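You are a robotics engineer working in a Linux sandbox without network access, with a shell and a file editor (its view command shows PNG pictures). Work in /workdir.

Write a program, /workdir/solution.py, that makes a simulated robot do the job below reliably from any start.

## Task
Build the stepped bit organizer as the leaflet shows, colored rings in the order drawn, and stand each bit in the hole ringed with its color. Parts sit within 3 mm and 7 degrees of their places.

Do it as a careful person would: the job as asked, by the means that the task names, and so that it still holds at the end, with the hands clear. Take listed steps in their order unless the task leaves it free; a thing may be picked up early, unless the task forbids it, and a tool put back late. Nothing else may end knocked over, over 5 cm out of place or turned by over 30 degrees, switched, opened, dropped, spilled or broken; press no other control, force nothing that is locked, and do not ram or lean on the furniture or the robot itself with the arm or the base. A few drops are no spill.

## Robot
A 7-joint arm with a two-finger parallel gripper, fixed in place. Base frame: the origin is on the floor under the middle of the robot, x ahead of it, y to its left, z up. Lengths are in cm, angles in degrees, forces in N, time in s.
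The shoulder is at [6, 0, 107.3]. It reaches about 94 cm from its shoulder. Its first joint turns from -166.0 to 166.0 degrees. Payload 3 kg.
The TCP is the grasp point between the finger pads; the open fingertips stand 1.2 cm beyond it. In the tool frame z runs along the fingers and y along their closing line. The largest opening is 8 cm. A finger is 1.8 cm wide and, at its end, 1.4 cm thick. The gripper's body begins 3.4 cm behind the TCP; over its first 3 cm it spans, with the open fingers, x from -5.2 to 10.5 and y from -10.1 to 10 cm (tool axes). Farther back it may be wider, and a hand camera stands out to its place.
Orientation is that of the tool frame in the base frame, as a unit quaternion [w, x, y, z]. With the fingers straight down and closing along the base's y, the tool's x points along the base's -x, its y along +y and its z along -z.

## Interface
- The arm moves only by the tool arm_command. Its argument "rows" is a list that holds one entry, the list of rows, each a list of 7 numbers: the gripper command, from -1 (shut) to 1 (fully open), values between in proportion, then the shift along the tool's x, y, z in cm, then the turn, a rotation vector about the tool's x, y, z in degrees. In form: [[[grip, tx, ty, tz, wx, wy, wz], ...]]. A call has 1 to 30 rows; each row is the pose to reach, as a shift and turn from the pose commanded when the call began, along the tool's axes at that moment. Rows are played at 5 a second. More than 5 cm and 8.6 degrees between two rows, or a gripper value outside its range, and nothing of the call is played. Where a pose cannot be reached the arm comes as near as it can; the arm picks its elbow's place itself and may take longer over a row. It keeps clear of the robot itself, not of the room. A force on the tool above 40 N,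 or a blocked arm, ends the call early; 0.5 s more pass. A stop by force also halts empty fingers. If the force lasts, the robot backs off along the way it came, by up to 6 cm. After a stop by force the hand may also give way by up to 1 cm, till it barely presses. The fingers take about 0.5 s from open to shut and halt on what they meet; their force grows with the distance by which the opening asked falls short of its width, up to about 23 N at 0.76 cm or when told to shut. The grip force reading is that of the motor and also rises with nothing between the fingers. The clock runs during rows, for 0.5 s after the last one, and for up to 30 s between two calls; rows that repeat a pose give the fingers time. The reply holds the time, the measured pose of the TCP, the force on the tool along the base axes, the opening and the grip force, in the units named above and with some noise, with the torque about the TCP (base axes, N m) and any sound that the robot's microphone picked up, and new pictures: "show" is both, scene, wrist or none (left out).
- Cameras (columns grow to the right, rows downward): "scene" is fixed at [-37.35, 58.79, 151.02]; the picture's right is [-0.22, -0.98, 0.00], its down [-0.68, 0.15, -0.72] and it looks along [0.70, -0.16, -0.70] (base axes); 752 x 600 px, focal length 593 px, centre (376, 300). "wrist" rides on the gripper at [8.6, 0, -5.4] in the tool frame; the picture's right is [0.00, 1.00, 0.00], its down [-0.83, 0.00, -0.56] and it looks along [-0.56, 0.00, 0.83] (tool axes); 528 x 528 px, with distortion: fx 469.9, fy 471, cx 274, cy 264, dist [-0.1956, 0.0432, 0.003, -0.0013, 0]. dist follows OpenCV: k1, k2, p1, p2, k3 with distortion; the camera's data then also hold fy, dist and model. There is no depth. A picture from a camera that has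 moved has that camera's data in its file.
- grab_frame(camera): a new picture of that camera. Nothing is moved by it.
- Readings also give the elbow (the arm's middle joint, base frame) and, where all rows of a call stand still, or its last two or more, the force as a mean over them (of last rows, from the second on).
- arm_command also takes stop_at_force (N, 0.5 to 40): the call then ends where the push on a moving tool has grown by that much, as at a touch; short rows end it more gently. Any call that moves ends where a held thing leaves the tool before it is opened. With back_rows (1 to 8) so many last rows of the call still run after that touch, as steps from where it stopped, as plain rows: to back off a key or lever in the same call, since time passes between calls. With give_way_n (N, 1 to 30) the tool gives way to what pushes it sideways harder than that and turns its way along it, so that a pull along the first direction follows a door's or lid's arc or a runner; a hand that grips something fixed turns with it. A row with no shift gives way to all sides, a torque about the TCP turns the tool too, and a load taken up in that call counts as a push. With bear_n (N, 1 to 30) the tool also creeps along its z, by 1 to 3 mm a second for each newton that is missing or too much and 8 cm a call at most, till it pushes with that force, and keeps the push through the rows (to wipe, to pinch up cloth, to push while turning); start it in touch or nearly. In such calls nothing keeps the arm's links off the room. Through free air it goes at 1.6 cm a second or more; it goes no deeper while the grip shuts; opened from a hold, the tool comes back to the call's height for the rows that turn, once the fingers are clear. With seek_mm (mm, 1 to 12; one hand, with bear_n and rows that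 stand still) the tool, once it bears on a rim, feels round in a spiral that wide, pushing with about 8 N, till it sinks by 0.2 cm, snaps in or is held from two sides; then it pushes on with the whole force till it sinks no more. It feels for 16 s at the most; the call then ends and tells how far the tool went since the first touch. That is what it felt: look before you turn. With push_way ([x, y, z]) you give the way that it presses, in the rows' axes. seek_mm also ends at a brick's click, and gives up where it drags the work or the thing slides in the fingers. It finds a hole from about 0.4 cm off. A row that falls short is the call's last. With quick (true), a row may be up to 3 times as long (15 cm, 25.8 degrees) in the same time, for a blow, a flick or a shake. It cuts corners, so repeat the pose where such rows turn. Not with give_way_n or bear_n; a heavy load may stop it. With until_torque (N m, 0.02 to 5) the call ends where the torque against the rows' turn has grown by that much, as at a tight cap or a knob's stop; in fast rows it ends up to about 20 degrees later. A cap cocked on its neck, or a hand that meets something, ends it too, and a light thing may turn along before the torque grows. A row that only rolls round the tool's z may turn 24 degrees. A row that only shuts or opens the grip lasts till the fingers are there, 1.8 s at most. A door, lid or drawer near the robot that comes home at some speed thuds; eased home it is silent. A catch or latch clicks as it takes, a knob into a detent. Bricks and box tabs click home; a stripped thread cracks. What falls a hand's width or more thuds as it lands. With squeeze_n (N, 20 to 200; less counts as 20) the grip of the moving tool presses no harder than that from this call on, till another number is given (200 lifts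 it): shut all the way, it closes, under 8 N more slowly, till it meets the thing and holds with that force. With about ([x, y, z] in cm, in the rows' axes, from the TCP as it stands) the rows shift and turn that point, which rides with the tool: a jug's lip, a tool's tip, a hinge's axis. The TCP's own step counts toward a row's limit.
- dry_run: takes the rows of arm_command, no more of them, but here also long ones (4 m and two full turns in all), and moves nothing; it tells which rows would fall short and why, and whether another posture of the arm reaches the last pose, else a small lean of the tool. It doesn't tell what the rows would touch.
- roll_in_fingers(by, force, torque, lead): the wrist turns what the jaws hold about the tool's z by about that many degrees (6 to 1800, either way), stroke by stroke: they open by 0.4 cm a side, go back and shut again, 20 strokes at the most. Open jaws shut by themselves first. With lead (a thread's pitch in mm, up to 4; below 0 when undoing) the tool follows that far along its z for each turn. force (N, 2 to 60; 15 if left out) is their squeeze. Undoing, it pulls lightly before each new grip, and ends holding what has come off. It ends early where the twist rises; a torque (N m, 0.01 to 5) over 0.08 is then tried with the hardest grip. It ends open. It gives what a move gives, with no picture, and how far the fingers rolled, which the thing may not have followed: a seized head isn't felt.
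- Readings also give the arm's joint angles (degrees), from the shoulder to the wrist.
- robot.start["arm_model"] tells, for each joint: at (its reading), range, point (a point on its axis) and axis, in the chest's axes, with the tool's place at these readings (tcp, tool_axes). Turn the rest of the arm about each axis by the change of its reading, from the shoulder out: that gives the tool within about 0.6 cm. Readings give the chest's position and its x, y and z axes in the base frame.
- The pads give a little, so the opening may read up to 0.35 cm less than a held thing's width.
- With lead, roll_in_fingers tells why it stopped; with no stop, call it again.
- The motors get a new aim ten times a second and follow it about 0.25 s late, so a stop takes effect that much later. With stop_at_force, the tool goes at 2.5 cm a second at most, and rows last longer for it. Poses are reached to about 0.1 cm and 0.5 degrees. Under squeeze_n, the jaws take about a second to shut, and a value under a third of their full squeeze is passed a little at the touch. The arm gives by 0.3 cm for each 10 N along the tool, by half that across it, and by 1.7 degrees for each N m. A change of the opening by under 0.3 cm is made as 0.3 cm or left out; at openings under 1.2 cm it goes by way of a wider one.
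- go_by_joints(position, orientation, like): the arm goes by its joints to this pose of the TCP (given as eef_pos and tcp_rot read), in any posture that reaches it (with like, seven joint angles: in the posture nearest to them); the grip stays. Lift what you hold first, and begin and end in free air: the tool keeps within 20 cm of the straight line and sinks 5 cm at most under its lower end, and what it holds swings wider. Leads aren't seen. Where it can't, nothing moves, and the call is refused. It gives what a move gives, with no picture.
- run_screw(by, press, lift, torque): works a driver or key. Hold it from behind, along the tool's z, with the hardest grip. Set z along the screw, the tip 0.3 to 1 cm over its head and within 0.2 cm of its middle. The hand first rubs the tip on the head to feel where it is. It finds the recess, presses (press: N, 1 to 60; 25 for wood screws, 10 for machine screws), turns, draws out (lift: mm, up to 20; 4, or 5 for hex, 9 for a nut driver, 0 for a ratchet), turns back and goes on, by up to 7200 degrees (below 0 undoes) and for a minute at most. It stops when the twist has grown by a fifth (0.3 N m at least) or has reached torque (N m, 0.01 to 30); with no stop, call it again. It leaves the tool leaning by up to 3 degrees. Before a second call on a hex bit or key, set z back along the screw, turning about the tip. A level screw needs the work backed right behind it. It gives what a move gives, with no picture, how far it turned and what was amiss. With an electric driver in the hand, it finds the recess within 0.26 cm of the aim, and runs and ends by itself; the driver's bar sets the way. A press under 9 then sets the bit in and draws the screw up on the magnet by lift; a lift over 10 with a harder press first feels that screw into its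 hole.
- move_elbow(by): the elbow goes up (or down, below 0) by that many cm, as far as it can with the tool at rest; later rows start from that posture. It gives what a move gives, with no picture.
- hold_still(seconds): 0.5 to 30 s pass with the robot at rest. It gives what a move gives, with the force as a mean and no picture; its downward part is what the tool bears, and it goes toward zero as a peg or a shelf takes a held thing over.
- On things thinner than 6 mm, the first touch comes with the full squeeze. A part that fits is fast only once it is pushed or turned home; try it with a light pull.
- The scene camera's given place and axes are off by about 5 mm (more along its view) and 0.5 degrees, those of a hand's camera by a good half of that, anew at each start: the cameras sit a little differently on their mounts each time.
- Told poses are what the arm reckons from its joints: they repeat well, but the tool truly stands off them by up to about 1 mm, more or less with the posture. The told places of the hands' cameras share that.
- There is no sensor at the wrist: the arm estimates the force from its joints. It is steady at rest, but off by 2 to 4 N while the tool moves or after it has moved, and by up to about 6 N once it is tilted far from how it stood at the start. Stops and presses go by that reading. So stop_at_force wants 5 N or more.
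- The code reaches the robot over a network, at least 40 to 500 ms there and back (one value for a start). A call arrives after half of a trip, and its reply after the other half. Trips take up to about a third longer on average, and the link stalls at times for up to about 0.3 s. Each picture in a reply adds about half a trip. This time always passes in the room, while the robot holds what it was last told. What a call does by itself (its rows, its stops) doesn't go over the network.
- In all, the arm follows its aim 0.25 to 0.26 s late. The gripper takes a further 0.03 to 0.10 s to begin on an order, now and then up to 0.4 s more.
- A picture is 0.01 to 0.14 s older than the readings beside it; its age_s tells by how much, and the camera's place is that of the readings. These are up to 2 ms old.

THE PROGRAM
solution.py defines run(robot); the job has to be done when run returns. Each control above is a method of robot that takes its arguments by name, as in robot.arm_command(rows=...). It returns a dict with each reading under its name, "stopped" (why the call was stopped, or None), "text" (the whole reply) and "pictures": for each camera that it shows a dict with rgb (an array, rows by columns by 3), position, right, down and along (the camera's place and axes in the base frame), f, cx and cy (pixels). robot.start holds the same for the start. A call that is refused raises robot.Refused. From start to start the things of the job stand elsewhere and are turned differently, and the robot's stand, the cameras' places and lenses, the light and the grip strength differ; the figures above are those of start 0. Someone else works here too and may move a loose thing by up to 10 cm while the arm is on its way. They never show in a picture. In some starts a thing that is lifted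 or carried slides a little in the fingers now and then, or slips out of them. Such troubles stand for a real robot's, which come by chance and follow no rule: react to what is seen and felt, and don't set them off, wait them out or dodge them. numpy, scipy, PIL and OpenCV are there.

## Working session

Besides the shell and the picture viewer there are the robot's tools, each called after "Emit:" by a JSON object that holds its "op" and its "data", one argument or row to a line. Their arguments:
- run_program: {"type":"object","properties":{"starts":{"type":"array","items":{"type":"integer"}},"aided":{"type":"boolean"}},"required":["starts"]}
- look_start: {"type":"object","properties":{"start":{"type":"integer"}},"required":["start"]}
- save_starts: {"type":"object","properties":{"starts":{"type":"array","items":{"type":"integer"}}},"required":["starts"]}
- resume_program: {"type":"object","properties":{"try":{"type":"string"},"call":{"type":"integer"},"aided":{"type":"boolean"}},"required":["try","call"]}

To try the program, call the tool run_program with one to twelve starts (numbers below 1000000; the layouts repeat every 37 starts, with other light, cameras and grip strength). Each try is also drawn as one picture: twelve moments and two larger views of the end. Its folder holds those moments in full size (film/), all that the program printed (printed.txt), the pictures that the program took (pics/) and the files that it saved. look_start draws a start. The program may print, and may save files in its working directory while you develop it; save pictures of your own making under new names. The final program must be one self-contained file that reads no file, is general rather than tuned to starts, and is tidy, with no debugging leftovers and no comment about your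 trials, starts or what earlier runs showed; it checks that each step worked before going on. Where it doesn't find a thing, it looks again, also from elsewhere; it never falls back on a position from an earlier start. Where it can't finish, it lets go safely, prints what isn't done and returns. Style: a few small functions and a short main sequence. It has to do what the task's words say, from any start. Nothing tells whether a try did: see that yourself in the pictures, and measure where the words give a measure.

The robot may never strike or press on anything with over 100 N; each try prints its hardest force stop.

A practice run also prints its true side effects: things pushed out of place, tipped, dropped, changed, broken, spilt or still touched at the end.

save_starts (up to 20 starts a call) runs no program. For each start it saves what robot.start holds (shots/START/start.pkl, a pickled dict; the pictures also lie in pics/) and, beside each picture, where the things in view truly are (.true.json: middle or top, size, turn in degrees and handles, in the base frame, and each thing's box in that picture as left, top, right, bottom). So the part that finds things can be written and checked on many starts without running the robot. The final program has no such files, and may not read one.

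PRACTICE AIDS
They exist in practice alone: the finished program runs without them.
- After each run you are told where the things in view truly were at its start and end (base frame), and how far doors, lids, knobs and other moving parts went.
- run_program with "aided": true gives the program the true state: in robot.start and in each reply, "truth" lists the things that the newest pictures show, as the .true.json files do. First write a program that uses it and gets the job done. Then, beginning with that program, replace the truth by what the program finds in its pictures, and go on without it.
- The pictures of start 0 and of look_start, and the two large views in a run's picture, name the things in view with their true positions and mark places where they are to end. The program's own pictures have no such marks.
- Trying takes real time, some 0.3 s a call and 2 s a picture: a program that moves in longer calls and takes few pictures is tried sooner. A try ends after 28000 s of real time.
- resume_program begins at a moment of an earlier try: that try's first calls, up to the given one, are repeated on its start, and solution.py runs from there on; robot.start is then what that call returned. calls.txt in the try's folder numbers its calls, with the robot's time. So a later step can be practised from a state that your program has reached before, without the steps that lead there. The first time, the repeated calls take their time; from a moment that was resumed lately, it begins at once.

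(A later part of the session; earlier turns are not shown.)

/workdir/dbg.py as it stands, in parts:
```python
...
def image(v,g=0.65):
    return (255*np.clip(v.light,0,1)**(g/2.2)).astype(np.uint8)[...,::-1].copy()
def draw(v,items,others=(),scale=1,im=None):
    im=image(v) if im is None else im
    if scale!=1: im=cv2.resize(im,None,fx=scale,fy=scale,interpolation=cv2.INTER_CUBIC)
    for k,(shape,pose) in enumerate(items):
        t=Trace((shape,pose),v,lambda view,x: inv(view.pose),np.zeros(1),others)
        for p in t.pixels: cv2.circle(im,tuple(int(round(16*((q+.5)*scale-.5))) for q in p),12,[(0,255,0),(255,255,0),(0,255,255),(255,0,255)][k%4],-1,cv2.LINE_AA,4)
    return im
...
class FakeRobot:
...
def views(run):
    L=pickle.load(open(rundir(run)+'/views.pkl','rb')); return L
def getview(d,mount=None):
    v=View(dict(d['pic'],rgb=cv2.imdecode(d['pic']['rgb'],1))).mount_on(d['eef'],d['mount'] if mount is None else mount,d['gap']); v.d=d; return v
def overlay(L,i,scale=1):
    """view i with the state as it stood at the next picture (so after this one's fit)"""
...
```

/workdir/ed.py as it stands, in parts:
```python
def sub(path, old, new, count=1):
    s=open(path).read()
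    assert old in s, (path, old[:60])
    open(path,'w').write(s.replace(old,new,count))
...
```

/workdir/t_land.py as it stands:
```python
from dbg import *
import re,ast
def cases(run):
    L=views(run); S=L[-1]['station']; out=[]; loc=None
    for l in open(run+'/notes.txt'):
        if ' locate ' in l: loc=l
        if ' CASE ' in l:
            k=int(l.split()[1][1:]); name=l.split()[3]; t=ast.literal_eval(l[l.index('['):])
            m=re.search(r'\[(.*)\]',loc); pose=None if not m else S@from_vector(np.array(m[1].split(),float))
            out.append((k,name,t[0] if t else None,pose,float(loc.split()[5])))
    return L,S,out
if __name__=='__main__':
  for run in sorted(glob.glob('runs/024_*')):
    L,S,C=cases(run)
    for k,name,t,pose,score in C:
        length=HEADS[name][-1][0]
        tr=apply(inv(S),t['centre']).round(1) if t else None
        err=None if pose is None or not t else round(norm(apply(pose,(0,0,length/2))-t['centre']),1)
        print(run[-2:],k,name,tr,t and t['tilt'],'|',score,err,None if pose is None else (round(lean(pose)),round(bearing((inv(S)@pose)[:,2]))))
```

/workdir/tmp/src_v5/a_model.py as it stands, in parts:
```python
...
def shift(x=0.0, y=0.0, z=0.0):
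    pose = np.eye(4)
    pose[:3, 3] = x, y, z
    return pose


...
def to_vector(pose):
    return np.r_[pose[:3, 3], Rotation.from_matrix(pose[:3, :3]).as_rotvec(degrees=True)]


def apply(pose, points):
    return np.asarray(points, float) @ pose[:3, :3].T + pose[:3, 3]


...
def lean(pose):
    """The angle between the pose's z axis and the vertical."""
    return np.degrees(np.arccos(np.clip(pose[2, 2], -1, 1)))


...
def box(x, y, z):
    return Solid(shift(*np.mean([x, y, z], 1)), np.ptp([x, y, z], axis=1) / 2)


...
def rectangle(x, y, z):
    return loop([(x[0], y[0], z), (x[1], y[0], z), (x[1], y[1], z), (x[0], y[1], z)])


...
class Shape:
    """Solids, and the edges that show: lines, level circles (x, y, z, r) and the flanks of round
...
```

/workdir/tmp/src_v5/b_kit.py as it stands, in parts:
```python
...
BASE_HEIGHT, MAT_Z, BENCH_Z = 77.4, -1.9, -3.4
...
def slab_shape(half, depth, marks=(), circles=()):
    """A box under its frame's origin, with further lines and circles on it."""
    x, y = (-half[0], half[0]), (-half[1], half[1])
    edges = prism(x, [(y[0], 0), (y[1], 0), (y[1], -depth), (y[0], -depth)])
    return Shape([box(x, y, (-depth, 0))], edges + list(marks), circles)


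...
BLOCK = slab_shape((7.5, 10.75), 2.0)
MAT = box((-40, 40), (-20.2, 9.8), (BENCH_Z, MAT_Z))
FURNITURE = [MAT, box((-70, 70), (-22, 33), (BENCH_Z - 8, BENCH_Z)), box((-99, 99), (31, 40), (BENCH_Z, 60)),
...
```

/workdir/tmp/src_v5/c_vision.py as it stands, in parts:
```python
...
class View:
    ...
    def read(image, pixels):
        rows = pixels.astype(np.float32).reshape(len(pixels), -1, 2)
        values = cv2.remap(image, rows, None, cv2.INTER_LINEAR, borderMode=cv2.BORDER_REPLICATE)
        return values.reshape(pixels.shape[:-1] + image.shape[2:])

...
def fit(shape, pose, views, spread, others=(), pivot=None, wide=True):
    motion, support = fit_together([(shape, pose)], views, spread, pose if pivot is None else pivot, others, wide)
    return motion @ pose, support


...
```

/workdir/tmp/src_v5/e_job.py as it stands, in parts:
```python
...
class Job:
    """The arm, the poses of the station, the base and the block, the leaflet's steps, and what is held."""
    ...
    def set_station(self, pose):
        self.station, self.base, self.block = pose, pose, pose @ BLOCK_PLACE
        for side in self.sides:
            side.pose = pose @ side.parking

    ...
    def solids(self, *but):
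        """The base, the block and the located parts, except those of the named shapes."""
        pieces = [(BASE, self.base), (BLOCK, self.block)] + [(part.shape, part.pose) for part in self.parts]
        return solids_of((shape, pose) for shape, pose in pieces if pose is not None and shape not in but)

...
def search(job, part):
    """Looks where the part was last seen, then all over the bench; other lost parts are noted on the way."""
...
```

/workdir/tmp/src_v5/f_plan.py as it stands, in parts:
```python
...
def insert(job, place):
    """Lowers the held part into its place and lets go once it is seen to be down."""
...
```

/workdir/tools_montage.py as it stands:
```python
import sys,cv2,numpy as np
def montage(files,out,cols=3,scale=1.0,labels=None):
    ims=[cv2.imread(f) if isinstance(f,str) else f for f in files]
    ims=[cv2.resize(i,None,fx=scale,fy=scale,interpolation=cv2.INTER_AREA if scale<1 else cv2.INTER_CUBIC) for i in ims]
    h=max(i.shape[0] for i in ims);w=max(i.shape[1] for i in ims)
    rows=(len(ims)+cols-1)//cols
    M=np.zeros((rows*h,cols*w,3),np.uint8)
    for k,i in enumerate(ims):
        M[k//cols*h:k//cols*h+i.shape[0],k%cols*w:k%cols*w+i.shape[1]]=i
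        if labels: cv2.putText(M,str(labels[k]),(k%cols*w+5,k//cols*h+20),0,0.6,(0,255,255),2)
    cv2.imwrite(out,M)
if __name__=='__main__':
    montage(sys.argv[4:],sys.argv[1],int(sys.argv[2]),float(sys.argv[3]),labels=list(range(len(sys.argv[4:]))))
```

```bash
cd /workdir; grep -H "ELBOW\|cpu" runs/027_*/notes.txt | cut -c10-190; for s in 66 63; do echo == $s; grep "white\|teal" runs/027_start$s/notes.txt | sed 's/ J \[.*//' | cut -c1-170 | head -48; done
```

```text
start47/notes.txt:920s v111 ELBOW [1.6, 75.7, 78.0, 99.3, -120.1, 97.4, -64.0] [36.5, 39.1, 22.3, 97.6, -77.7, 58.6, -59.3] 7.05 [-0.05 -0.02  0.   -0.04 -0.18 -0.07]
start47/notes.txt:1925s v250 cpu 299.67
start53/notes.txt:1411s v173 cpu 258.88
start57/notes.txt:27s v3 ELBOW [83.3, 37.4, -44.1, 95.7, 31.9, 59.9, 70.9] [67.8, 31.2, -24.6, 96.7, 17.7, 55.8, 78.9] 5.04 [-0.07 -0.01  0.05 -0.04 -0.11 -0.12]
start57/notes.txt:2589s v316 cpu 529.97
start60/notes.txt:1067s v154 ELBOW [-17.0, 34.3, 52.4, 134.7, -162.8, 43.9, -36.2] [4.3, 24.8, 33.0, 133.6, -164.1, 40.1, -21.8] 8.27 [ 0.01 -0.03  0.    0.04 -0.02 -0.14]
start60/notes.txt:1132s v166 cpu 180.27
start63/notes.txt:23s v3 ELBOW [98.4, 30.5, -46.5, 107.8, 29.9, 54.0, 70.9] [80.1, 24.1, -25.6, 108.8, 16.0, 50.3, 79.5] 4.71 [-0.05 -0.02 -0.02 -0.06 -0.13 -0.02]
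start63/notes.txt:1601s v223 cpu 361.85
start66/notes.txt:1935s v254 ELBOW [79.2, 29.8, -49.8, 111.2, 31.1, 60.2, 10.6] [63.8, 23.6, -32.2, 111.9, 20.0, 56.8, 17.9] 5.76 [ 0.03  0.04 -0.01 -0.02 -0.04  0.07]
start66/notes.txt:2264s v297 cpu 443.57
== 66
38s v6 bit white 2 0.08
38s v6 bit teal 5 0.39
285s v46 inspect white bit 0.78 [-0.06 -0.05 -0.    0.23 -0.54 -0.  ]
285s v46 take white bit [  24.92   -0.57    2.7  -126.88  126.91   -0.34] 3.40 0.00 [-6.34  4.44  6.4   0.    0.   89.49]
299s v47 SETBACK install white bit dropped on purpose [  12.95    1.36   13.47  126.73 -127.23    0.27]
315s v51 locate white bit 0.61 [ 21.11   2.49  -1.64  32.74 -76.11  37.73]
331s v52 inspect white bit 0.51 [-0.   -0.    0.02  0.04 -0.07 -0.  ]
331s v52 take white bit [  18.48   -0.32   -0.14   21.63 -163.73    2.77] 3.74 0.22 [-27.6   -3.78  -0.95  80.18 -61.52  80.18]
365s v55 locate white bit 0.55 [-27.54  -3.97  -0.83  80.8  -63.16  83.07]
378s v56 inspect white bit 0.54 [ 0.01  0.01  0.02  0.02 -0.31 -0.  ]
378s v56 take white bit [ -26.37   -8.01   -0.15 -129.7    95.47   26.06] 2.80 8.20 [  -6.34    4.44    6.4    -0.      0.   -150.51]
475s v71 inspect white bit 0.05 [ 0.02  0.02 -0.   -0.04  0.04  0.  ]
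475s v71 SETBACK install white bit it is not where it was [ -11.32    1.71   15.04 -141.87  -36.96  -79.35]
496s v75 locate white bit 0.43 [ -0.73   3.4    5.34 -45.13 -48.54 -85.18]
523s v76 inspect white bit 0.10 [-0.01  0.02  0.02 -0.03 -0.06  0.  ]
523s v76 SETBACK install white bit it is not where it was [ -5.06   7.74  12.12 123.37  76.73  40.09]
566s v84 locate white bit 0.42 None
603s v87 locate white bit 0.42 None
636s v90 locate white bit 0.42 None
667s v93 locate white bit 0.42 None
698s v96 locate white bit 0.42 None
714s v99 locate white bit 0.42 None
732s v102 locate white bit 0.42 None
732s v102 SETBACK install white bit it is not found [  50.93   -8.62   13.34 -115.2   130.47    7.98]
775s v109 inspect teal bit 0.88 [-0.02 -0.01  0.    0.04 -0.65 -0.  ]
775s v109 take teal bit [  29.94   -6.03    2.7  -126.92  126.95   -0.68] 2.70 0.00 [ 6.48  4.32  6.4   0.    0.   89.57]
799s v113 inspect teal bit 0.94 [ 0.04 -0.05  0.   -0.11  0.47 -0.  ]
814s v116 locate white bit 0.42 None
848s v119 locate white bit 0.42 None
879s v122 locate white bit 0.42 None
910s v125 locate white bit 0.42 None
940s v128 locate white bit 0.42 None
956s v131 locate white bit 0.42 None
975s v134 locate white bit 0.42 None
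975s v134 SETBACK install white bit it is not found [  50.95   -8.64   13.39 -115.44  130.4     7.92]
1926s v253 inspect teal bit 0.44 [-0.05  0.06  0.   -0.11 -0.08 -0.  ]
1945s v256 locate white bit 0.42 None
1976s v259 locate white bit 0.42 None
2002s v262 locate white bit 0.42 None
2032s v265 locate white bit 0.42 None
2060s v268 locate white bit 0.42 None
2076s v271 locate white bit 0.42 None
2094s v274 locate white bit 0.42 None
2094s v274 SETBACK install white bit it is not found [  50.92   -8.66   13.37 -115.31  130.27    7.66]
2112s v278 locate white bit 0.42 None
2142s v281 locate white bit 0.42 None
2167s v284 locate white bit 0.42 None
2198s v287 locate white bit 0.42 None
== 63
38s v6 bit white 2 0.06
38s v6 bit teal 5 0.44
263s v43 inspect white bit 0.83 [-0.   -0.07 -0.    0.07 -0.54  0.  ]
263s v43 take white bit [  24.96   -0.52    2.7  -126.98  126.97   -0.52] 3.40 0.00 [-6.43  4.56  6.4  -0.   -0.   90.33]
286s v47 inspect white bit 0.94 [ 0.03  0.06 -0.   -0.    0.48  0.  ]
370s v60 inspect teal bit 0.88 [-0.01 -0.06 -0.    0.21 -0.68 -0.  ]
370s v60 take teal bit [  29.94   -6.02    2.7  -126.84  126.83   -0.52] 2.70 0.00 [ 6.39  4.66  6.4  -0.   -0.   90.17]
384s v61 SETBACK install teal bit dropped on purpose [   8.49    3.61   14.03  127.26 -126.74    0.84]
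399s v65 locate teal bit 0.42 None
426s v68 locate teal bit 0.42 None
452s v71 locate teal bit 0.42 None
474s v74 locate teal bit 0.42 None
500s v77 locate teal bit 0.42 None
530s v80 locate teal bit 0.42 None
550s v83 locate teal bit 0.42 None
550s v83 SETBACK install teal bit it is not found [ -43.28    6.27   11.95 -177.     16.89   18.04]
566s v87 locate teal bit 0.42 None
594s v90 locate teal bit 0.42 None
621s v93 locate teal bit 0.42 None
642s v96 locate teal bit 0.42 None
669s v99 locate teal bit 0.42 None
699s v102 locate teal bit 0.42 None
717s v105 locate teal bit 0.42 None
717s v105 SETBACK install teal bit it is not found [ -43.3     6.3    11.97 -177.23   17.16   18.1 ]
1267s v179 inspect white bit 0.71 [-0.04  0.07  0.   -0.24 -0.01  0.  ]
1281s v182 locate teal bit 0.42 None
1307s v185 locate teal bit 0.42 None
1331s v188 locate teal bit 0.42 None
1358s v191 locate teal bit 0.42 None
1384s v194 locate teal bit 0.42 None
1412s v197 locate teal bit 0.42 None
1430s v200 locate teal bit 0.42 None
1430s v200 SETBACK install teal bit it is not found [ -43.37    6.27   11.97 -177.3    17.32   17.86]
1446s v204 locate teal bit 0.42 None
1471s v207 locate teal bit 0.42 None
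1495s v210 locate teal bit 0.42 None
1522s v213 locate teal bit 0.42 None
1547s v216 locate teal bit 0.42 None
1575s v219 locate teal bit 0.42 None
1594s v222 locate teal bit 0.42 None
1594s v222 SETBACK install teal bit it is not found [ -43.33    6.24   11.98 -177.17   16.91   17.59]
```

View /workdir/runs/027_start66/film.png

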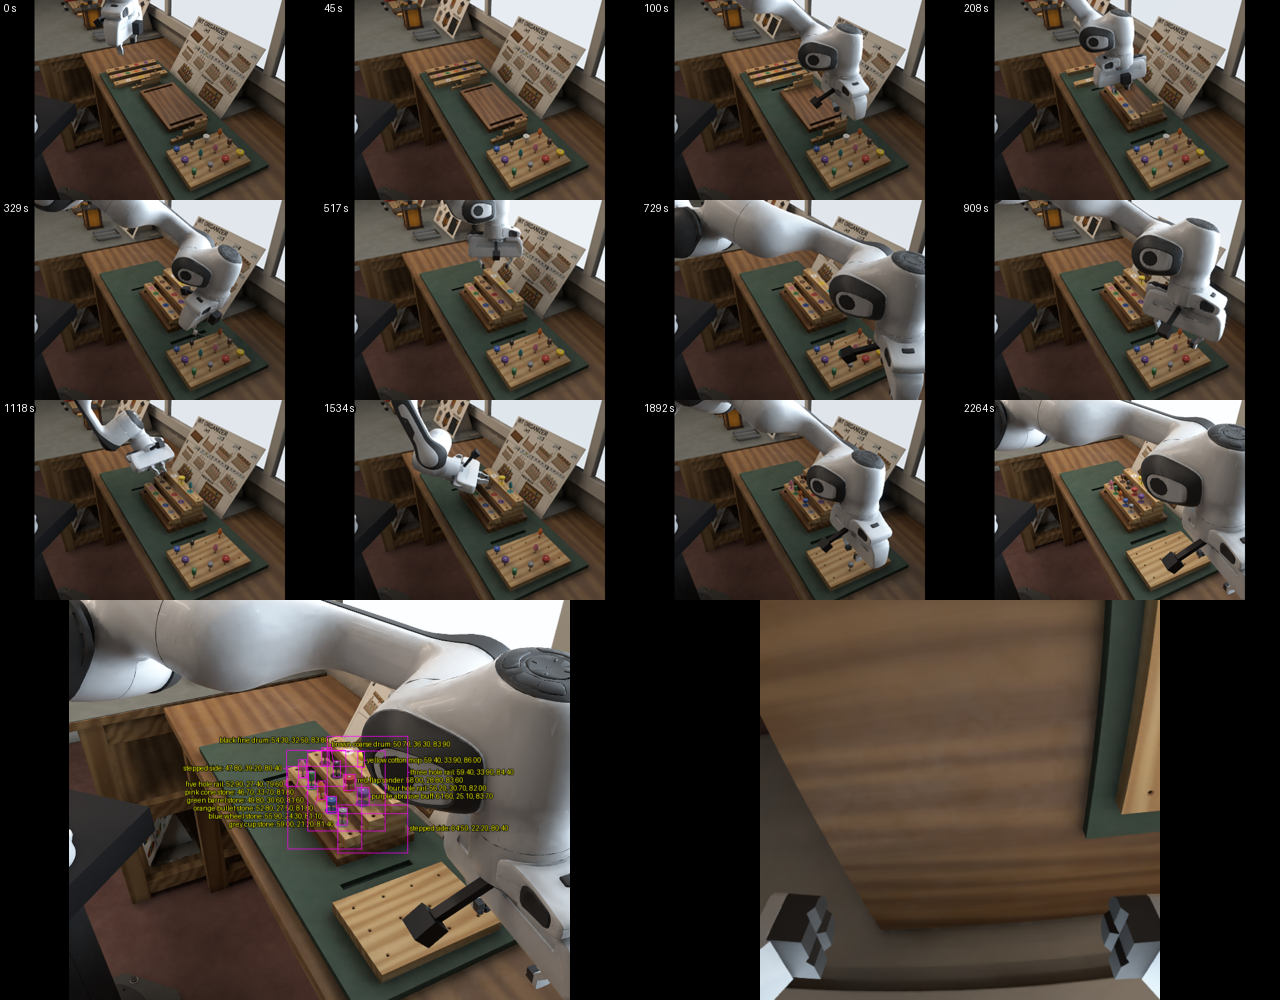

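```bash
cd /workdir && awk '$1+0>=378 && $1+0<=480' runs/027_start66/notes.txt | sed 's/ J \[.*//' | cut -c1-150; python - <<'E'
from dbg import *
L=views('runs/027_start66'); idx=[59,60,61,63,66,69,70,71]
montage([overlay(L,i) for i in idx],'/workdir/tmp/m.png',4,0.8,labels=idx)
L=views('runs/027_start63'); idx=[63,64,65]
print(apply(inv(L[-1]['station']),(67.5,39.8,76.1)))
montage([image(getview(L[i])) for i in idx],'/workdir/tmp/m2.png',3,0.9,labels=idx)
E
```

```text
378s v56 inspect white bit 0.54 [ 0.01  0.01  0.02  0.02 -0.31 -0.  ]
378s v56 take white bit [ -26.37   -8.01   -0.15 -129.7    95.47   26.06] 2.80 8.20 [  -6.34    4.44    6.4    -0.      0.   -150.51]
388s v57 hold [-0.03 -0.   -0.06  0.1   0.11  0.1 ] 0.77 1.88
397s v58 hold [-0.52 -0.01  0.35  0.74  5.92  0.17] 0.96 1.88
397s v58 place [-0.02 -0.01  0.02  0.    0.01  0.19] 0.73
401s v59 hold [-0.01 -0.    0.   -0.01  0.07 -0.  ] 0.97 1.88
401s v59 line up [ 0.01 -0.03  0.04 -0.04  0.22  0.09] [0.01 0.03 0.04]
403s v59 touch [ 0.04 -0.02  1.42  0.02  0.14  0.05]
410s v60 hold [-0.05 -0.    0.06 -0.01  0.53 -0.02] 0.93 1.88
410s v60 down [-0.04 -0.06  1.32 -0.03  0.58 -0.26] [0.6, -0.6, 1.3]
415s v61 hold [-0.   -0.    0.    0.01  0.14  0.  ] 0.95 1.88
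415s v61 place [ 0.01 -0.04  0.02  0.    0.01  0.06] 0.73
419s v62 hold [-0.01  0.   -0.    0.   -0.06  0.  ] 0.95 1.88
419s v62 line up [-0.04  0.01 -0.08  0.12  0.15  0.07] [0.04 0.01 0.08]
421s v62 touch [ 0.07 -0.01  1.27 -0.31 -0.23  0.07]
428s v63 hold [-0.03 -0.    0.09  0.03  0.28  0.02] 0.76 1.88
428s v63 down [-0.12 -0.02  1.13 -0.08  0.15  0.25] [0.9, 0.7, 1.3]
433s v64 hold [ 0.    0.    0.   -0.02  0.36 -0.  ] 0.71 1.88
433s v64 place [ 0.03 -0.01  0.02  0.    0.01  0.06] 0.72
437s v65 hold [-0.35  0.    0.13  0.04 -0.51  0.05] 0.86 1.88
437s v65 line up [ 0.14  0.05 -0.38  0.05 -0.48 -0.12] [0.14 0.05 0.38]
439s v66 hold [-0.   -0.    0.    0.01 -0.03  0.  ] 0.92 1.88
439s v66 line up [ 0.01 -0.08 -0.   -0.23 -0.1  -0.08] [0.01 0.08 0.  ]
444s v66 touch [-0.11  0.05  0.95  0.16 -0.05  0.16]
451s v67 hold [ 0.01 -0.02  0.15  0.07  0.84  0.01] 0.56 1.88
451s v67 down [-0.19  0.    0.74  0.12  0.82  0.48] [1.9, 0.5, 1.6]
456s v68 hold [ 0.   -0.    0.    0.01  0.15  0.  ] 0.54 1.88
456s v68 place [ 0.02 -0.02  0.01 -0.    0.01  0.07] 0.75
460s v69 hold [-0.   -0.01 -0.    0.02 -0.14  0.  ] 0.43 1.88
460s v69 line up [ 0.07 -0.07 -0.01  0.09 -0.14 -0.14] [0.07 0.07 0.01]
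463s v69 touch [ 0.08 -0.    0.57  0.09 -0.07 -0.21]
471s v70 hold [ 0.02 -0.01  0.3   0.02  1.35 -0.01] 0.48 1.85
471s v70 down [-0.27 -0.04  0.22  0.04  1.26 -0.09] [1.6, 0.1, -0.3]
475s v71 inspect white bit 0.05 [ 0.02  0.02 -0.   -0.04  0.04  0.  ]
475s v71 SETBACK install white bit it is not where it was [ -11.32    1.71   15.04 -141.87  -36.96  -79.35]
[16.606  9.241 -1.296]
```

View /workdir/tmp/m.png

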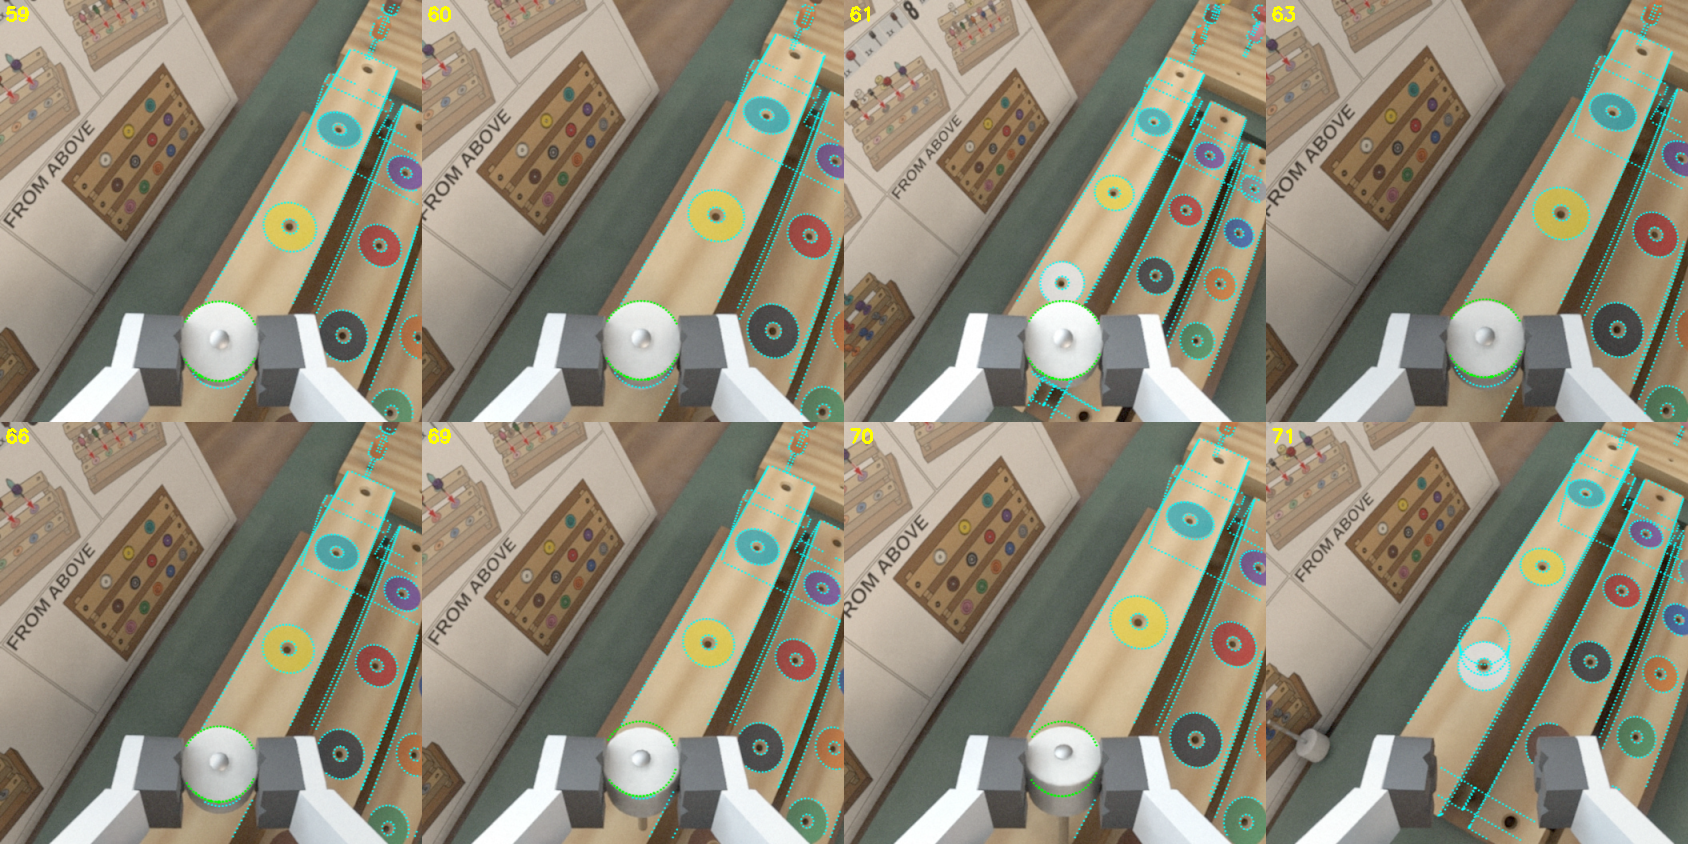

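View /workdir/tmp/m2.png

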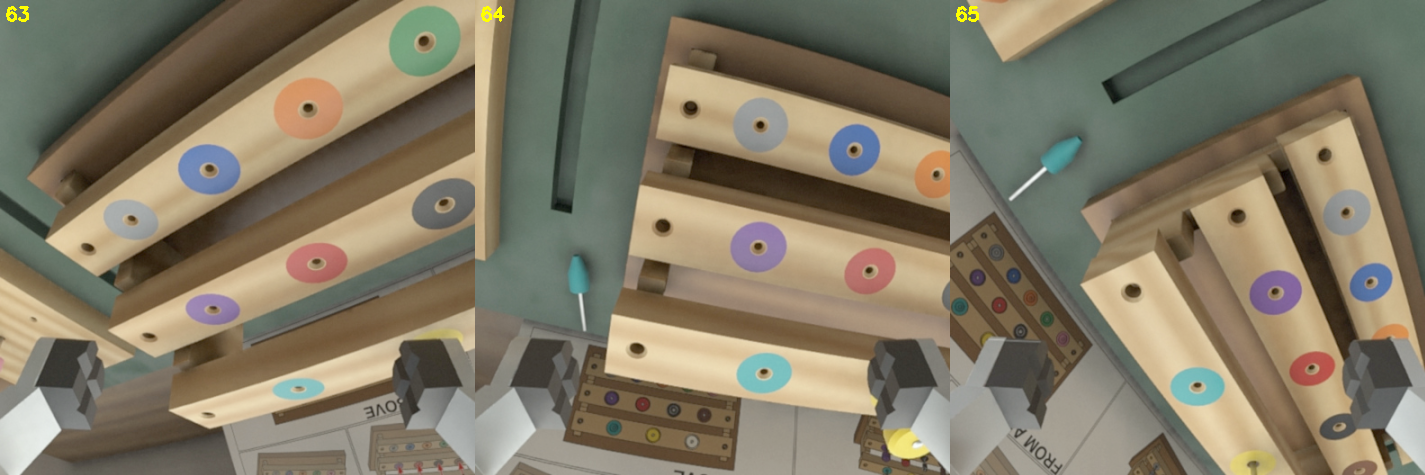

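```bash
cd /workdir && python - <<'E'
import glob,re
for f in sorted(glob.glob('runs/02[57]_*/notes.txt')):
    L=open(f).read().split('\n')
    for i,l in enumerate(L):
        m=re.search(r'take (\w+) bit \[.*?\] ([\d.]+) ([\d.-]+) \[(.*?)\]',l)
        if m and float(m[3])>5:
            out=[]
            for k in L[i+1:]:
                w=k.split()
                if len(w)<3: break
                nums=lambda: [float(x) for x in re.search(r'\[(.*?)\]',k)[1].split()]
                if w[2]=='hold': n=nums(); out.append(f"h{n[4]:.1f}/{k.split(']')[1].split()[0]}")
                if w[2]=='touch': out.append(f"T{nums()[2]:.1f}")
                if w[2]=='down': out.append(f"D{nums()[2]:.1f}")
                if w[2] in('inspect','SETBACK','take'): out.append(' '.join(w[2:9])[:40]); break
            print(f[5:16],l.split()[1],m[1],m[3],' '.join(out)[:230])
E
python - <<'E'
import sys; sys.path.insert(0,'/workdir')
from t_land import *
for run in sorted(glob.glob('/workdir/runs/024_*')):
    L,S,C=cases(run)
    print([(name,t['tilt'],None if pose is None else round(lean(pose))) for k,name,t,pose,score in C if t and 70<t['tilt']<110])
L=views('/workdir/runs/027_start63'); S=L[-1]['station']
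ims=[draw(getview(L[i]),[(slab_shape((40,15),1.5),S@shift(0,-5.2,MAT_Z))]) for i in (64,65,7)]
montage(ims,'/workdir/tmp/m.png',3,0.9)
E
```

```text
025_start23 v115 black 9.28 h-0.1/0.68 h0.1/0.62 h-0.1/0.72 T1.6 h-3.2/0.96 D-0.1 inspect black bit 0.80 [-0.1 0.02 0.
025_start23 v124 red 8.20 h-0.1/0.95 h0.1/0.81 h0.1/0.88 T0.0 h-0.9/0.86 D-0.1 inspect red bit 0.76 [ 0.08 -0.06
025_start23 v188 grey 8.80 h0.8/0.87 h-0.2/0.76 h-3.3/0.93 T1.6 h-1.0/0.93 D1.4 h1.2/0.85 h0.0/0.88 T-0.0 h-0.2/0.96 D-0.1 inspect grey bit 0.89 [ 0.05 0.01
025_start24 v111 brown 8.80 h-0.2/0.72 h-0.1/0.90 h-0.0/0.77 T0.1 h-0.5/0.83 D0.0 inspect brown bit 0.75 [ 0.01 -0.02
025_start26 v66 white 7.40 h-0.6/0.80 h-1.3/0.73 h-0.2/0.75 T1.4 h0.1/0.76 D-0.1 inspect white bit 0.86 [-0.01 0.02 -0.
025_start26 v75 yellow 6.40 h-0.3/0.86 h-0.1/0.88 h-0.1/0.89 T0.1 h-0.1/0.89 D0.1 inspect yellow bit 0.77 [ 0.05 0.03
025_start26 v107 red 7.40 h0.1/0.87 h-2.1/0.71 h-0.3/0.79 T1.4 h-0.6/0.73 D-0.0 inspect red bit 0.75 [-0.06 0.06 -0.
025_start26 v113 purple 7.40 h-1.0/0.85 h-0.3/0.89 h-0.1/0.85 T1.7 h-0.5/0.74 D0.1 inspect purple bit 0.88 [-0.03 -0.02 0.
025_start27 v59 white 8.20 h-0.0/0.85 h5.3/0.88 h0.0/0.94 T1.4 h0.1/0.94 D1.4 h0.0/0.89 h0.1/0.93 T1.4 h0.2/0.77 D1.3 h0.1/0.63 h0.2/0.89 T1.2 h0.3/0.82 D1.1 h-0.1/0.79 h-0.0/0.76 T1.1 h0.6/0.53 D1.0 h0.1/0.54 h0.1/0.55 T1.0 h-0.0/0.55 D0.8 h0.2/0.53 h-0.0/
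025_start27 v80 white 8.20 h-0.6/0.85 h-0.5/0.78 h-0.1/0.89 T-0.0 h-0.0/0.87 D-0.0 inspect white bit 0.85 [-0.09 0.02 0.
025_start27 v115 brown 8.80 h0.4/0.79 h0.1/0.89 h0.2/0.75 T-0.1 h-0.3/0.79 D-0.1 inspect brown bit 0.62 [-0.04 0.07 0.
025_start27 v160 grey 8.20 h0.0/0.55 h-2.9/0.54 h0.6/0.66 T1.7 h-1.1/0.83 D1.7 h-3.0/0.48 h-3.9/0.51 T1.5 h0.8/0.63 D1.7 h-0.3/0.31 h-0.1/0.45 T1.7 h-0.4/0.55 D1.5 h1.7/0.35 h0.1/0.43 T1.5 h0.1/0.32 D1.3 h-0.1/0.28 SETBACK install grey bit it does not
025_start27 v190 grey 8.80 h-0.2/0.55 h-0.2/0.80 h-0.1/0.84 T-0.1 h-0.1/0.96 D-0.1 inspect grey bit 0.81 [ 0.01 0.01
025_start33 v137 purple 8.20 h-0.2/0.84 h-0.4/0.82 h-0.2/0.74 T0.1 h-0.2/0.84 D0.1 inspect purple bit 0.77 [-0.12 -0.13 0.
025_start33 v181 green 8.80 h0.7/0.78 h-0.4/0.84 h-0.2/0.91 T1.4 h-0.4/0.92 D-0.1 inspect green bit 0.87 [-0.04 0.05 0.
027_start47 v58 white 7.40 h-0.3/0.52 h-0.6/0.54 h-0.5/0.92 T1.5 h-0.1/0.84 D0.0 inspect white bit 0.64 [-0.14 0.02 0.
027_start47 v99 teal 9.28 h1.3/0.74 h-0.0/0.69 h-0.0/0.94 T1.6 h-0.3/0.93 D0.1 inspect teal bit 0.85 [ 0.03 -0.01
027_start47 v127 purple 7.40 h-0.1/0.87 h0.0/0.84 h-0.1/0.79 T1.6 h-0.1/0.76 D0.1 inspect purple bit 0.77 [-0.1 -0.04 0.
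027_start53 v54 yellow 7.40 h0.1/0.80 h-0.0/0.84 h-0.1/0.83 T0.1 h-0.1/0.80 D0.1 inspect yellow bit 0.69 [-0.07 -0.1 0.
027_start53 v135 orange 8.80 h-1.3/0.52 h-0.1/0.53 h0.1/0.83 T1.5 h-0.2/0.84 D0.1 inspect orange bit 0.89 [ 0.02 -0.01
027_start53 v163 grey 9.28 h1.1/0.64 h-0.1/0.91 h0.0/0.91 T0.1 h-0.4/0.95 D0.1 inspect grey bit 0.84 [-0.07 -0.02 0.
027_start57 v69 brown 8.80 h0.2/0.74 h0.0/0.88 h-0.0/0.86 T-0.0 h-0.3/0.84 D-0.0 inspect brown bit 0.76 [ 0.01 -0.07
027_start57 v161 green 8.80 h4.6/0.80 h-2.5/0.75 h-2.3/0.88 T1.5 h-1.6/0.92 D1.3 h0.4/0.87 h0.0/0.87 T1.3 h-0.2/0.98 D-0.1 inspect green bit 0.90 [ 0.01 0.02
027_start60 v64 brown 8.80 h0.6/0.72 h-0.1/0.85 h-0.2/0.81 T1.4 h-0.2/0.85 D-0.0 inspect brown bit 0.77 [ 0.07 -0.1
027_start60 v85 red 8.20 h0.5/0.94 h-0.1/0.92 h0.8/0.88 T1.2 h-0.4/0.95 D-0.1 inspect red bit 0.67 [ 0.15 0.06
027_start60 v123 purple 7.40 h-0.1/0.84 h0.0/0.87 h-0.2/0.72 T1.5 h0.1/0.86 D0.1 inspect purple bit 0.75 [-0.07 -0.09 0.
027_start60 v149 orange 9.28 h-0.3/0.60 h-2.6/0.62 h-0.4/0.79 T0.1 h-0.2/0.86 D0.1 inspect orange bit 0.77 [-0.01 -0.09 0.
027_start63 v54 yellow 6.40 h-0.3/0.85 h-0.2/0.85 h-0.0/0.84 T0.1 h-0.3/0.86 D0.1 inspect yellow bit 0.72 [-0.05 0.02 0.
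027_start63 v117 brown 8.80 h0.1/0.66 h-0.3/0.89 h-0.1/0.85 T-0.1 h-0.2/0.79 D-0.1 inspect brown bit 0.78 [-0.03 -0.05 0.
027_start63 v142 red 7.40 h0.9/0.87 h-1.5/0.86 h-0.2/0.88 T1.5 h-2.5/0.83 D-0.0 inspect red bit 0.81 [-0.02 0.01 0.
027_start66 v56 white 8.20 h0.1/0.77 h5.9/0.96 h0.1/0.97 T1.4 h0.5/0.93 D1.3 h0.1/0.95 h-0.1/0.95 T1.3 h0.3/0.76 D1.1 h0.4/0.71 h-0.5/0.86 h-0.0/0.92 T0.9 h0.8/0.56 D0.7 h0.1/0.54 h-0.1/0.43 T0.6 h1.4/0.48 D0.2 inspect white bit 0.05 [ 0.02 0.02
027_start66 v146 brown 8.80 h1.2/0.69 h7.3/0.91 h0.1/0.84 T1.3 h0.4/0.88 D1.2 h0.1/0.85 h0.1/0.85 T1.2 h0.3/0.55 D1.1 h0.1/0.61 h0.1/0.59 T1.1 h0.4/0.66 D0.9 h0.0/0.42 h-0.0/0.46 T0.9 h0.7/0.63 D0.6 h0.2/0.59 h0.0/0.36 T0.4 h-5.3/0.75 D0.6 h0.1/0.70 h0.1/0.6
027_start66 v179 brown 9.28 h-2.1/0.60 h-0.4/0.85 h-0.2/0.70 T-0.1 h-0.4/0.86 D-0.1 inspect brown bit 0.80 [-0.03 0.03 -0.
027_start66 v195 black 9.28 h0.4/0.68 h-2.4/0.73 h-0.2/0.70 T1.4 h-2.2/0.75 D-0.1 inspect black bit 0.72 [-0.07 -0.03 0.
027_start66 v231 orange 8.80 h0.5/0.81 h0.0/0.64 h0.1/0.77 T0.2 h-0.1/0.77 D0.1 inspect orange bit 0.84 [-0.07 0.02 0.
[('yellow', 90, 92), ('teal', 90, None), ('brown', 90, 91), ('black', 79, None), ('red', 91, 91), ('pink', 90, None), ('green', 90, None), ('orange', 99, None), ('blue', 82, 85), ('grey', 90, 92)]
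[('white', 90, 91), ('yellow', 90, 87), ('teal', 90, 126), ('brown', 102, None), ('black', 90, 92), ('red', 91, 92), ('pink', 90, 93), ('green', 90, 89), ('orange', 91, 94), ('grey', 90, 94)]
[('teal', 84, None), ('brown', 90, 92), ('black', 90, 89), ('red', 91, 92), ('purple', 90, 90), ('pink', 90, 90), ('green', 90, 90), ('orange', 89, 87), ('blue', 92, None), ('grey', 85, 86)]
[('yellow', 90, 89), ('teal', 90, None), ('brown', 90, None), ('pink', 90, 89), ('green', 90, 90), ('orange', 91, None), ('blue', 92, 95)]
[('white', 90, 97), ('teal', 90, 88), ('brown', 90, None), ('black', 84, 86), ('red', 91, None), ('orange', 108, 112), ('grey', 91, 93)]
```

View /workdir/tmp/m.png

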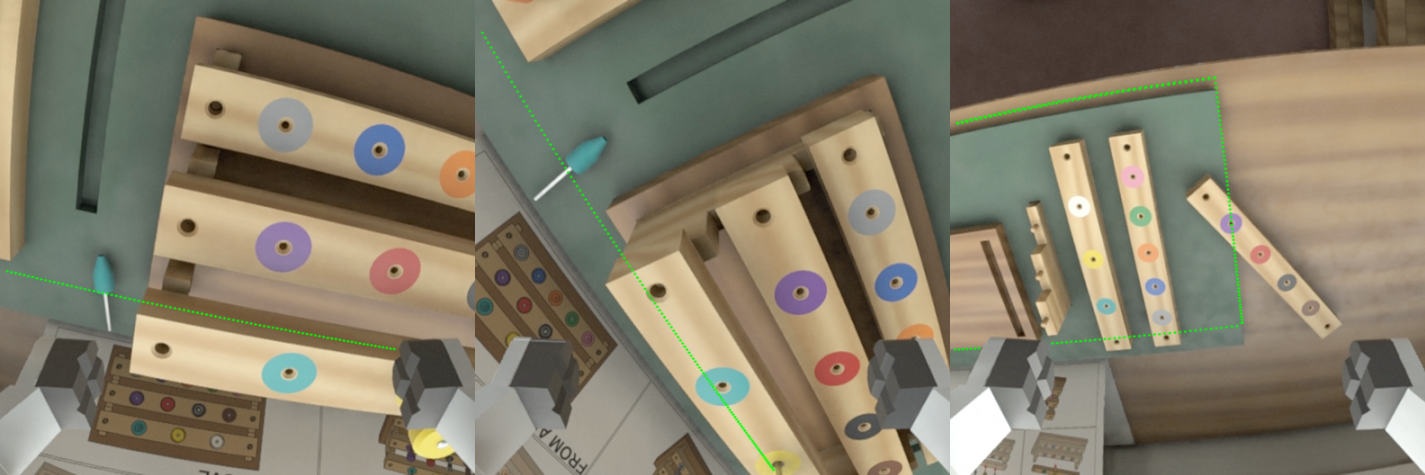

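```bash
cd /workdir && python - <<'E'
from dbg import *
M=Shape([box((-40,40),(-15,15),(-1.5,0))],rectangle((-40,40),(-15,15),0))
ims=[]
for run in sorted(glob.glob('runs/026_*'))+['runs/027_start63']:
    L=views(run); S=L[8]['station']; V=[getview(L[i],L[8]['mount']) for i in range(9)]
    j=Job(FakeRobot()); j.set_station(S)
    for p in j.parts: p.pose=L[9]['poses'][p.name]
    pose,s=fit(M,S@shift(0,-3.5,MAT_Z),V,(0.5,1.2,0.02,0.02,0.02,0.3),j.solids())
    print(run,to_vector(inv(S)@pose),s)
    if run[-2:] in('42','36'):
        B=slab_shape((70,27.5),1)
        ims+=[draw(V[i],[(M,pose),(B,S@shift(0,5.5,BENCH_Z))]) for i in (0,5,7,8)]
montage(ims,'/workdir/tmp/m.png',4,0.8)
E
```

```text
runs/026_start34 [ 0.036 -1.989 -1.89   0.003  0.002  0.066] 0.569994755871601
runs/026_start35 [ 0.025 -1.985 -1.89   0.003 -0.001 -0.067] 0.5358277325525302
runs/026_start36 [ 0.027 -1.953 -1.896  0.002 -0.004  0.007] 0.5977403253616616
runs/026_start42 [ 0.054 -1.96  -1.892  0.002 -0.001  0.045] 0.5583648080823276
runs/026_start44 [ 0.031 -1.974 -1.895  0.     0.003 -0.071] 0.5589822005395862
runs/026_start45 [ 0.004 -1.967 -1.911  0.    -0.001  0.024] 0.6329017254489748
runs/026_start46 [-0.016 -1.973 -1.891  0.    -0.001 -0.018] 0.5770067162748683
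runs/026_start58 [ 0.003 -1.968 -1.902  0.001  0.001 -0.007] 0.6240921293508755
runs/026_start69 [ 0.057 -1.974 -1.911 -0.     0.001  0.027] 0.5962790553028245
runs/027_start63 [ 0.01  -1.22  -1.905 -0.002  0.001 -0.049] 0.3828183633213471
```

View /workdir/tmp/m.png

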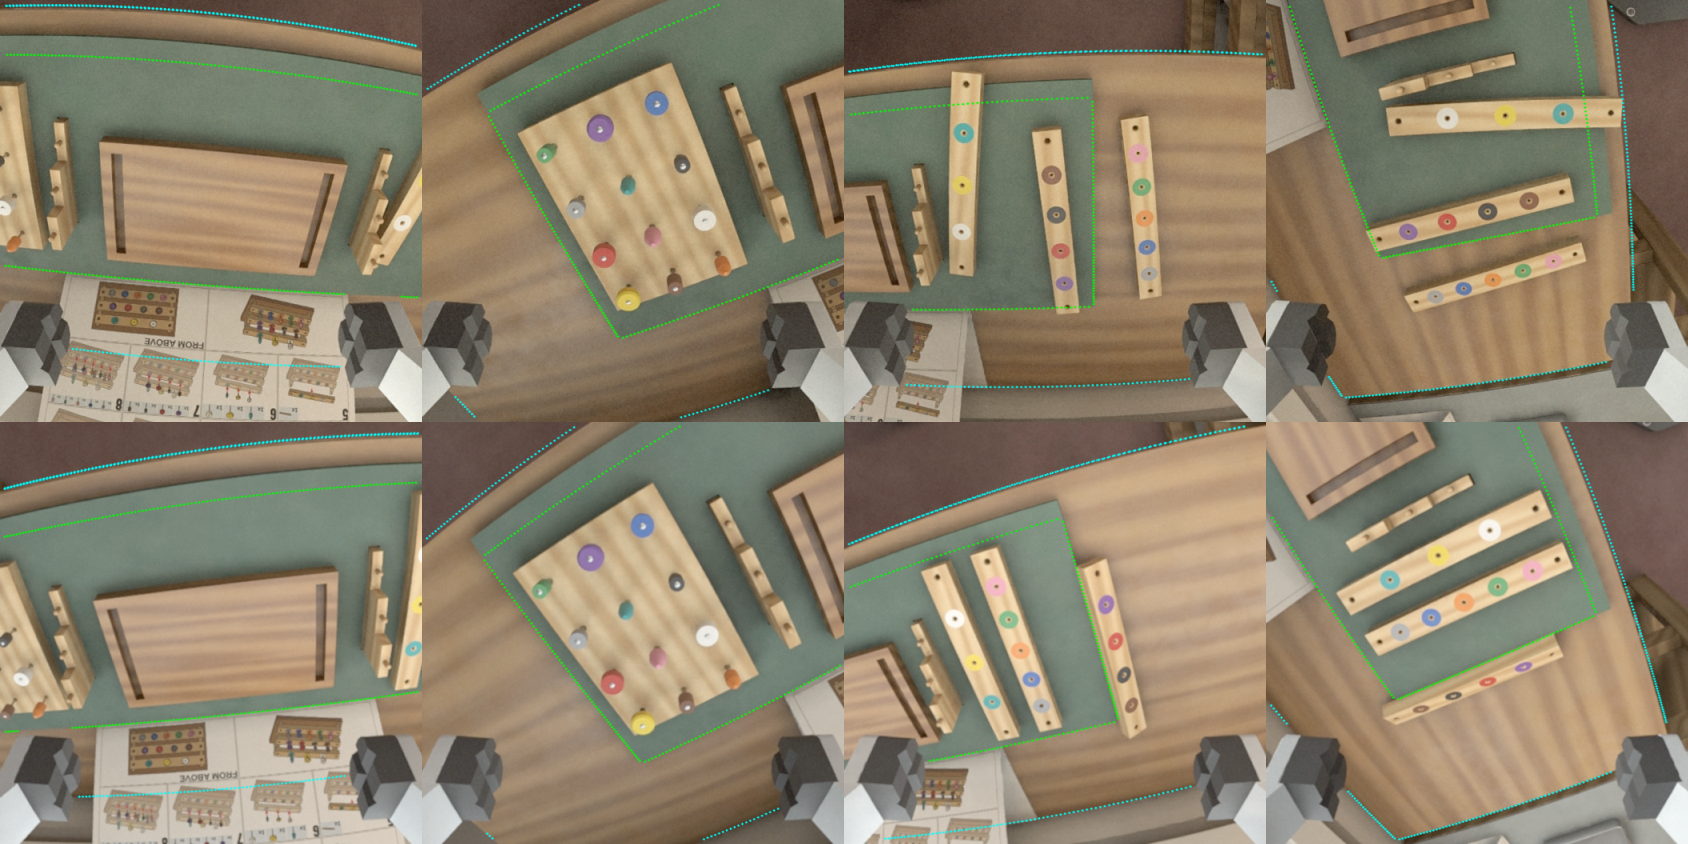

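```bash
cd /workdir && python - <<'E'
from ed import *
sub('src/b_kit.py','MAT = box((-40, 40), (-20.2, 9.8), (BENCH_Z, MAT_Z))','MAT = box((-40, 40), (-19, 13), (BENCH_Z, MAT_Z))')
E
./build.sh; cat t_station.py; cat t_land2.py
```

```text
import pickle,json,time,sys
from sol import *
np.set_printoptions(precision=2,suppress=True,linewidth=200)
def true_station(i):
    t=[x for x in json.load(open(f'shots/{i}/pics/000_scene.true.json'))['things'] if 'side' in x['name']]
    c=(np.array(t[0]['centre'])+t[1]['centre'])/2
    return shift(c[0],c[1],77.4)@turn(z=t[0]['yaw'])@shift(0,3)
if __name__=='__main__':
  out=[]
  for i in range(39):
    d=pickle.load(open(f'shots/{i}/start.pkl','rb')); t=time.time()
    s,T=spot_station(View(d['pictures']['scene'])); e=to_vector(inv(true_station(i))@T)
    out.append(f'{i}:{s:.2f} {e[0]:.1f} {e[1]:.1f} {e[5]:.1f}')
  print(' | '.join(out),time.time()-t)
from t_land import *
ims=[];labels=[]
for run in sorted(glob.glob('runs/024_*')):
    L,S,C=cases(run)
    for k,name,t,pose,score in C:
        length=HEADS[name][-1][0]
        if t['centre'][2]<70: continue
        if pose is None or norm(apply(pose,(0,0,length/2))-t['centre'])>0.6:
            for i in (k-1,k):
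                v=getview(L[i]); im=image(v); c=v.project(np.array(t['centre'])).astype(int); im=cv2.copyMakeBorder(im,200,200,200,200,0)
                c=np.clip(c,-100,600); ims.append(im[c[1]+130:c[1]+270,c[0]+130:c[0]+270]); labels.append(f'{run[-2:]} {name}')
montage(ims,'/workdir/tmp/m.png',10,1,labels=labels)
```

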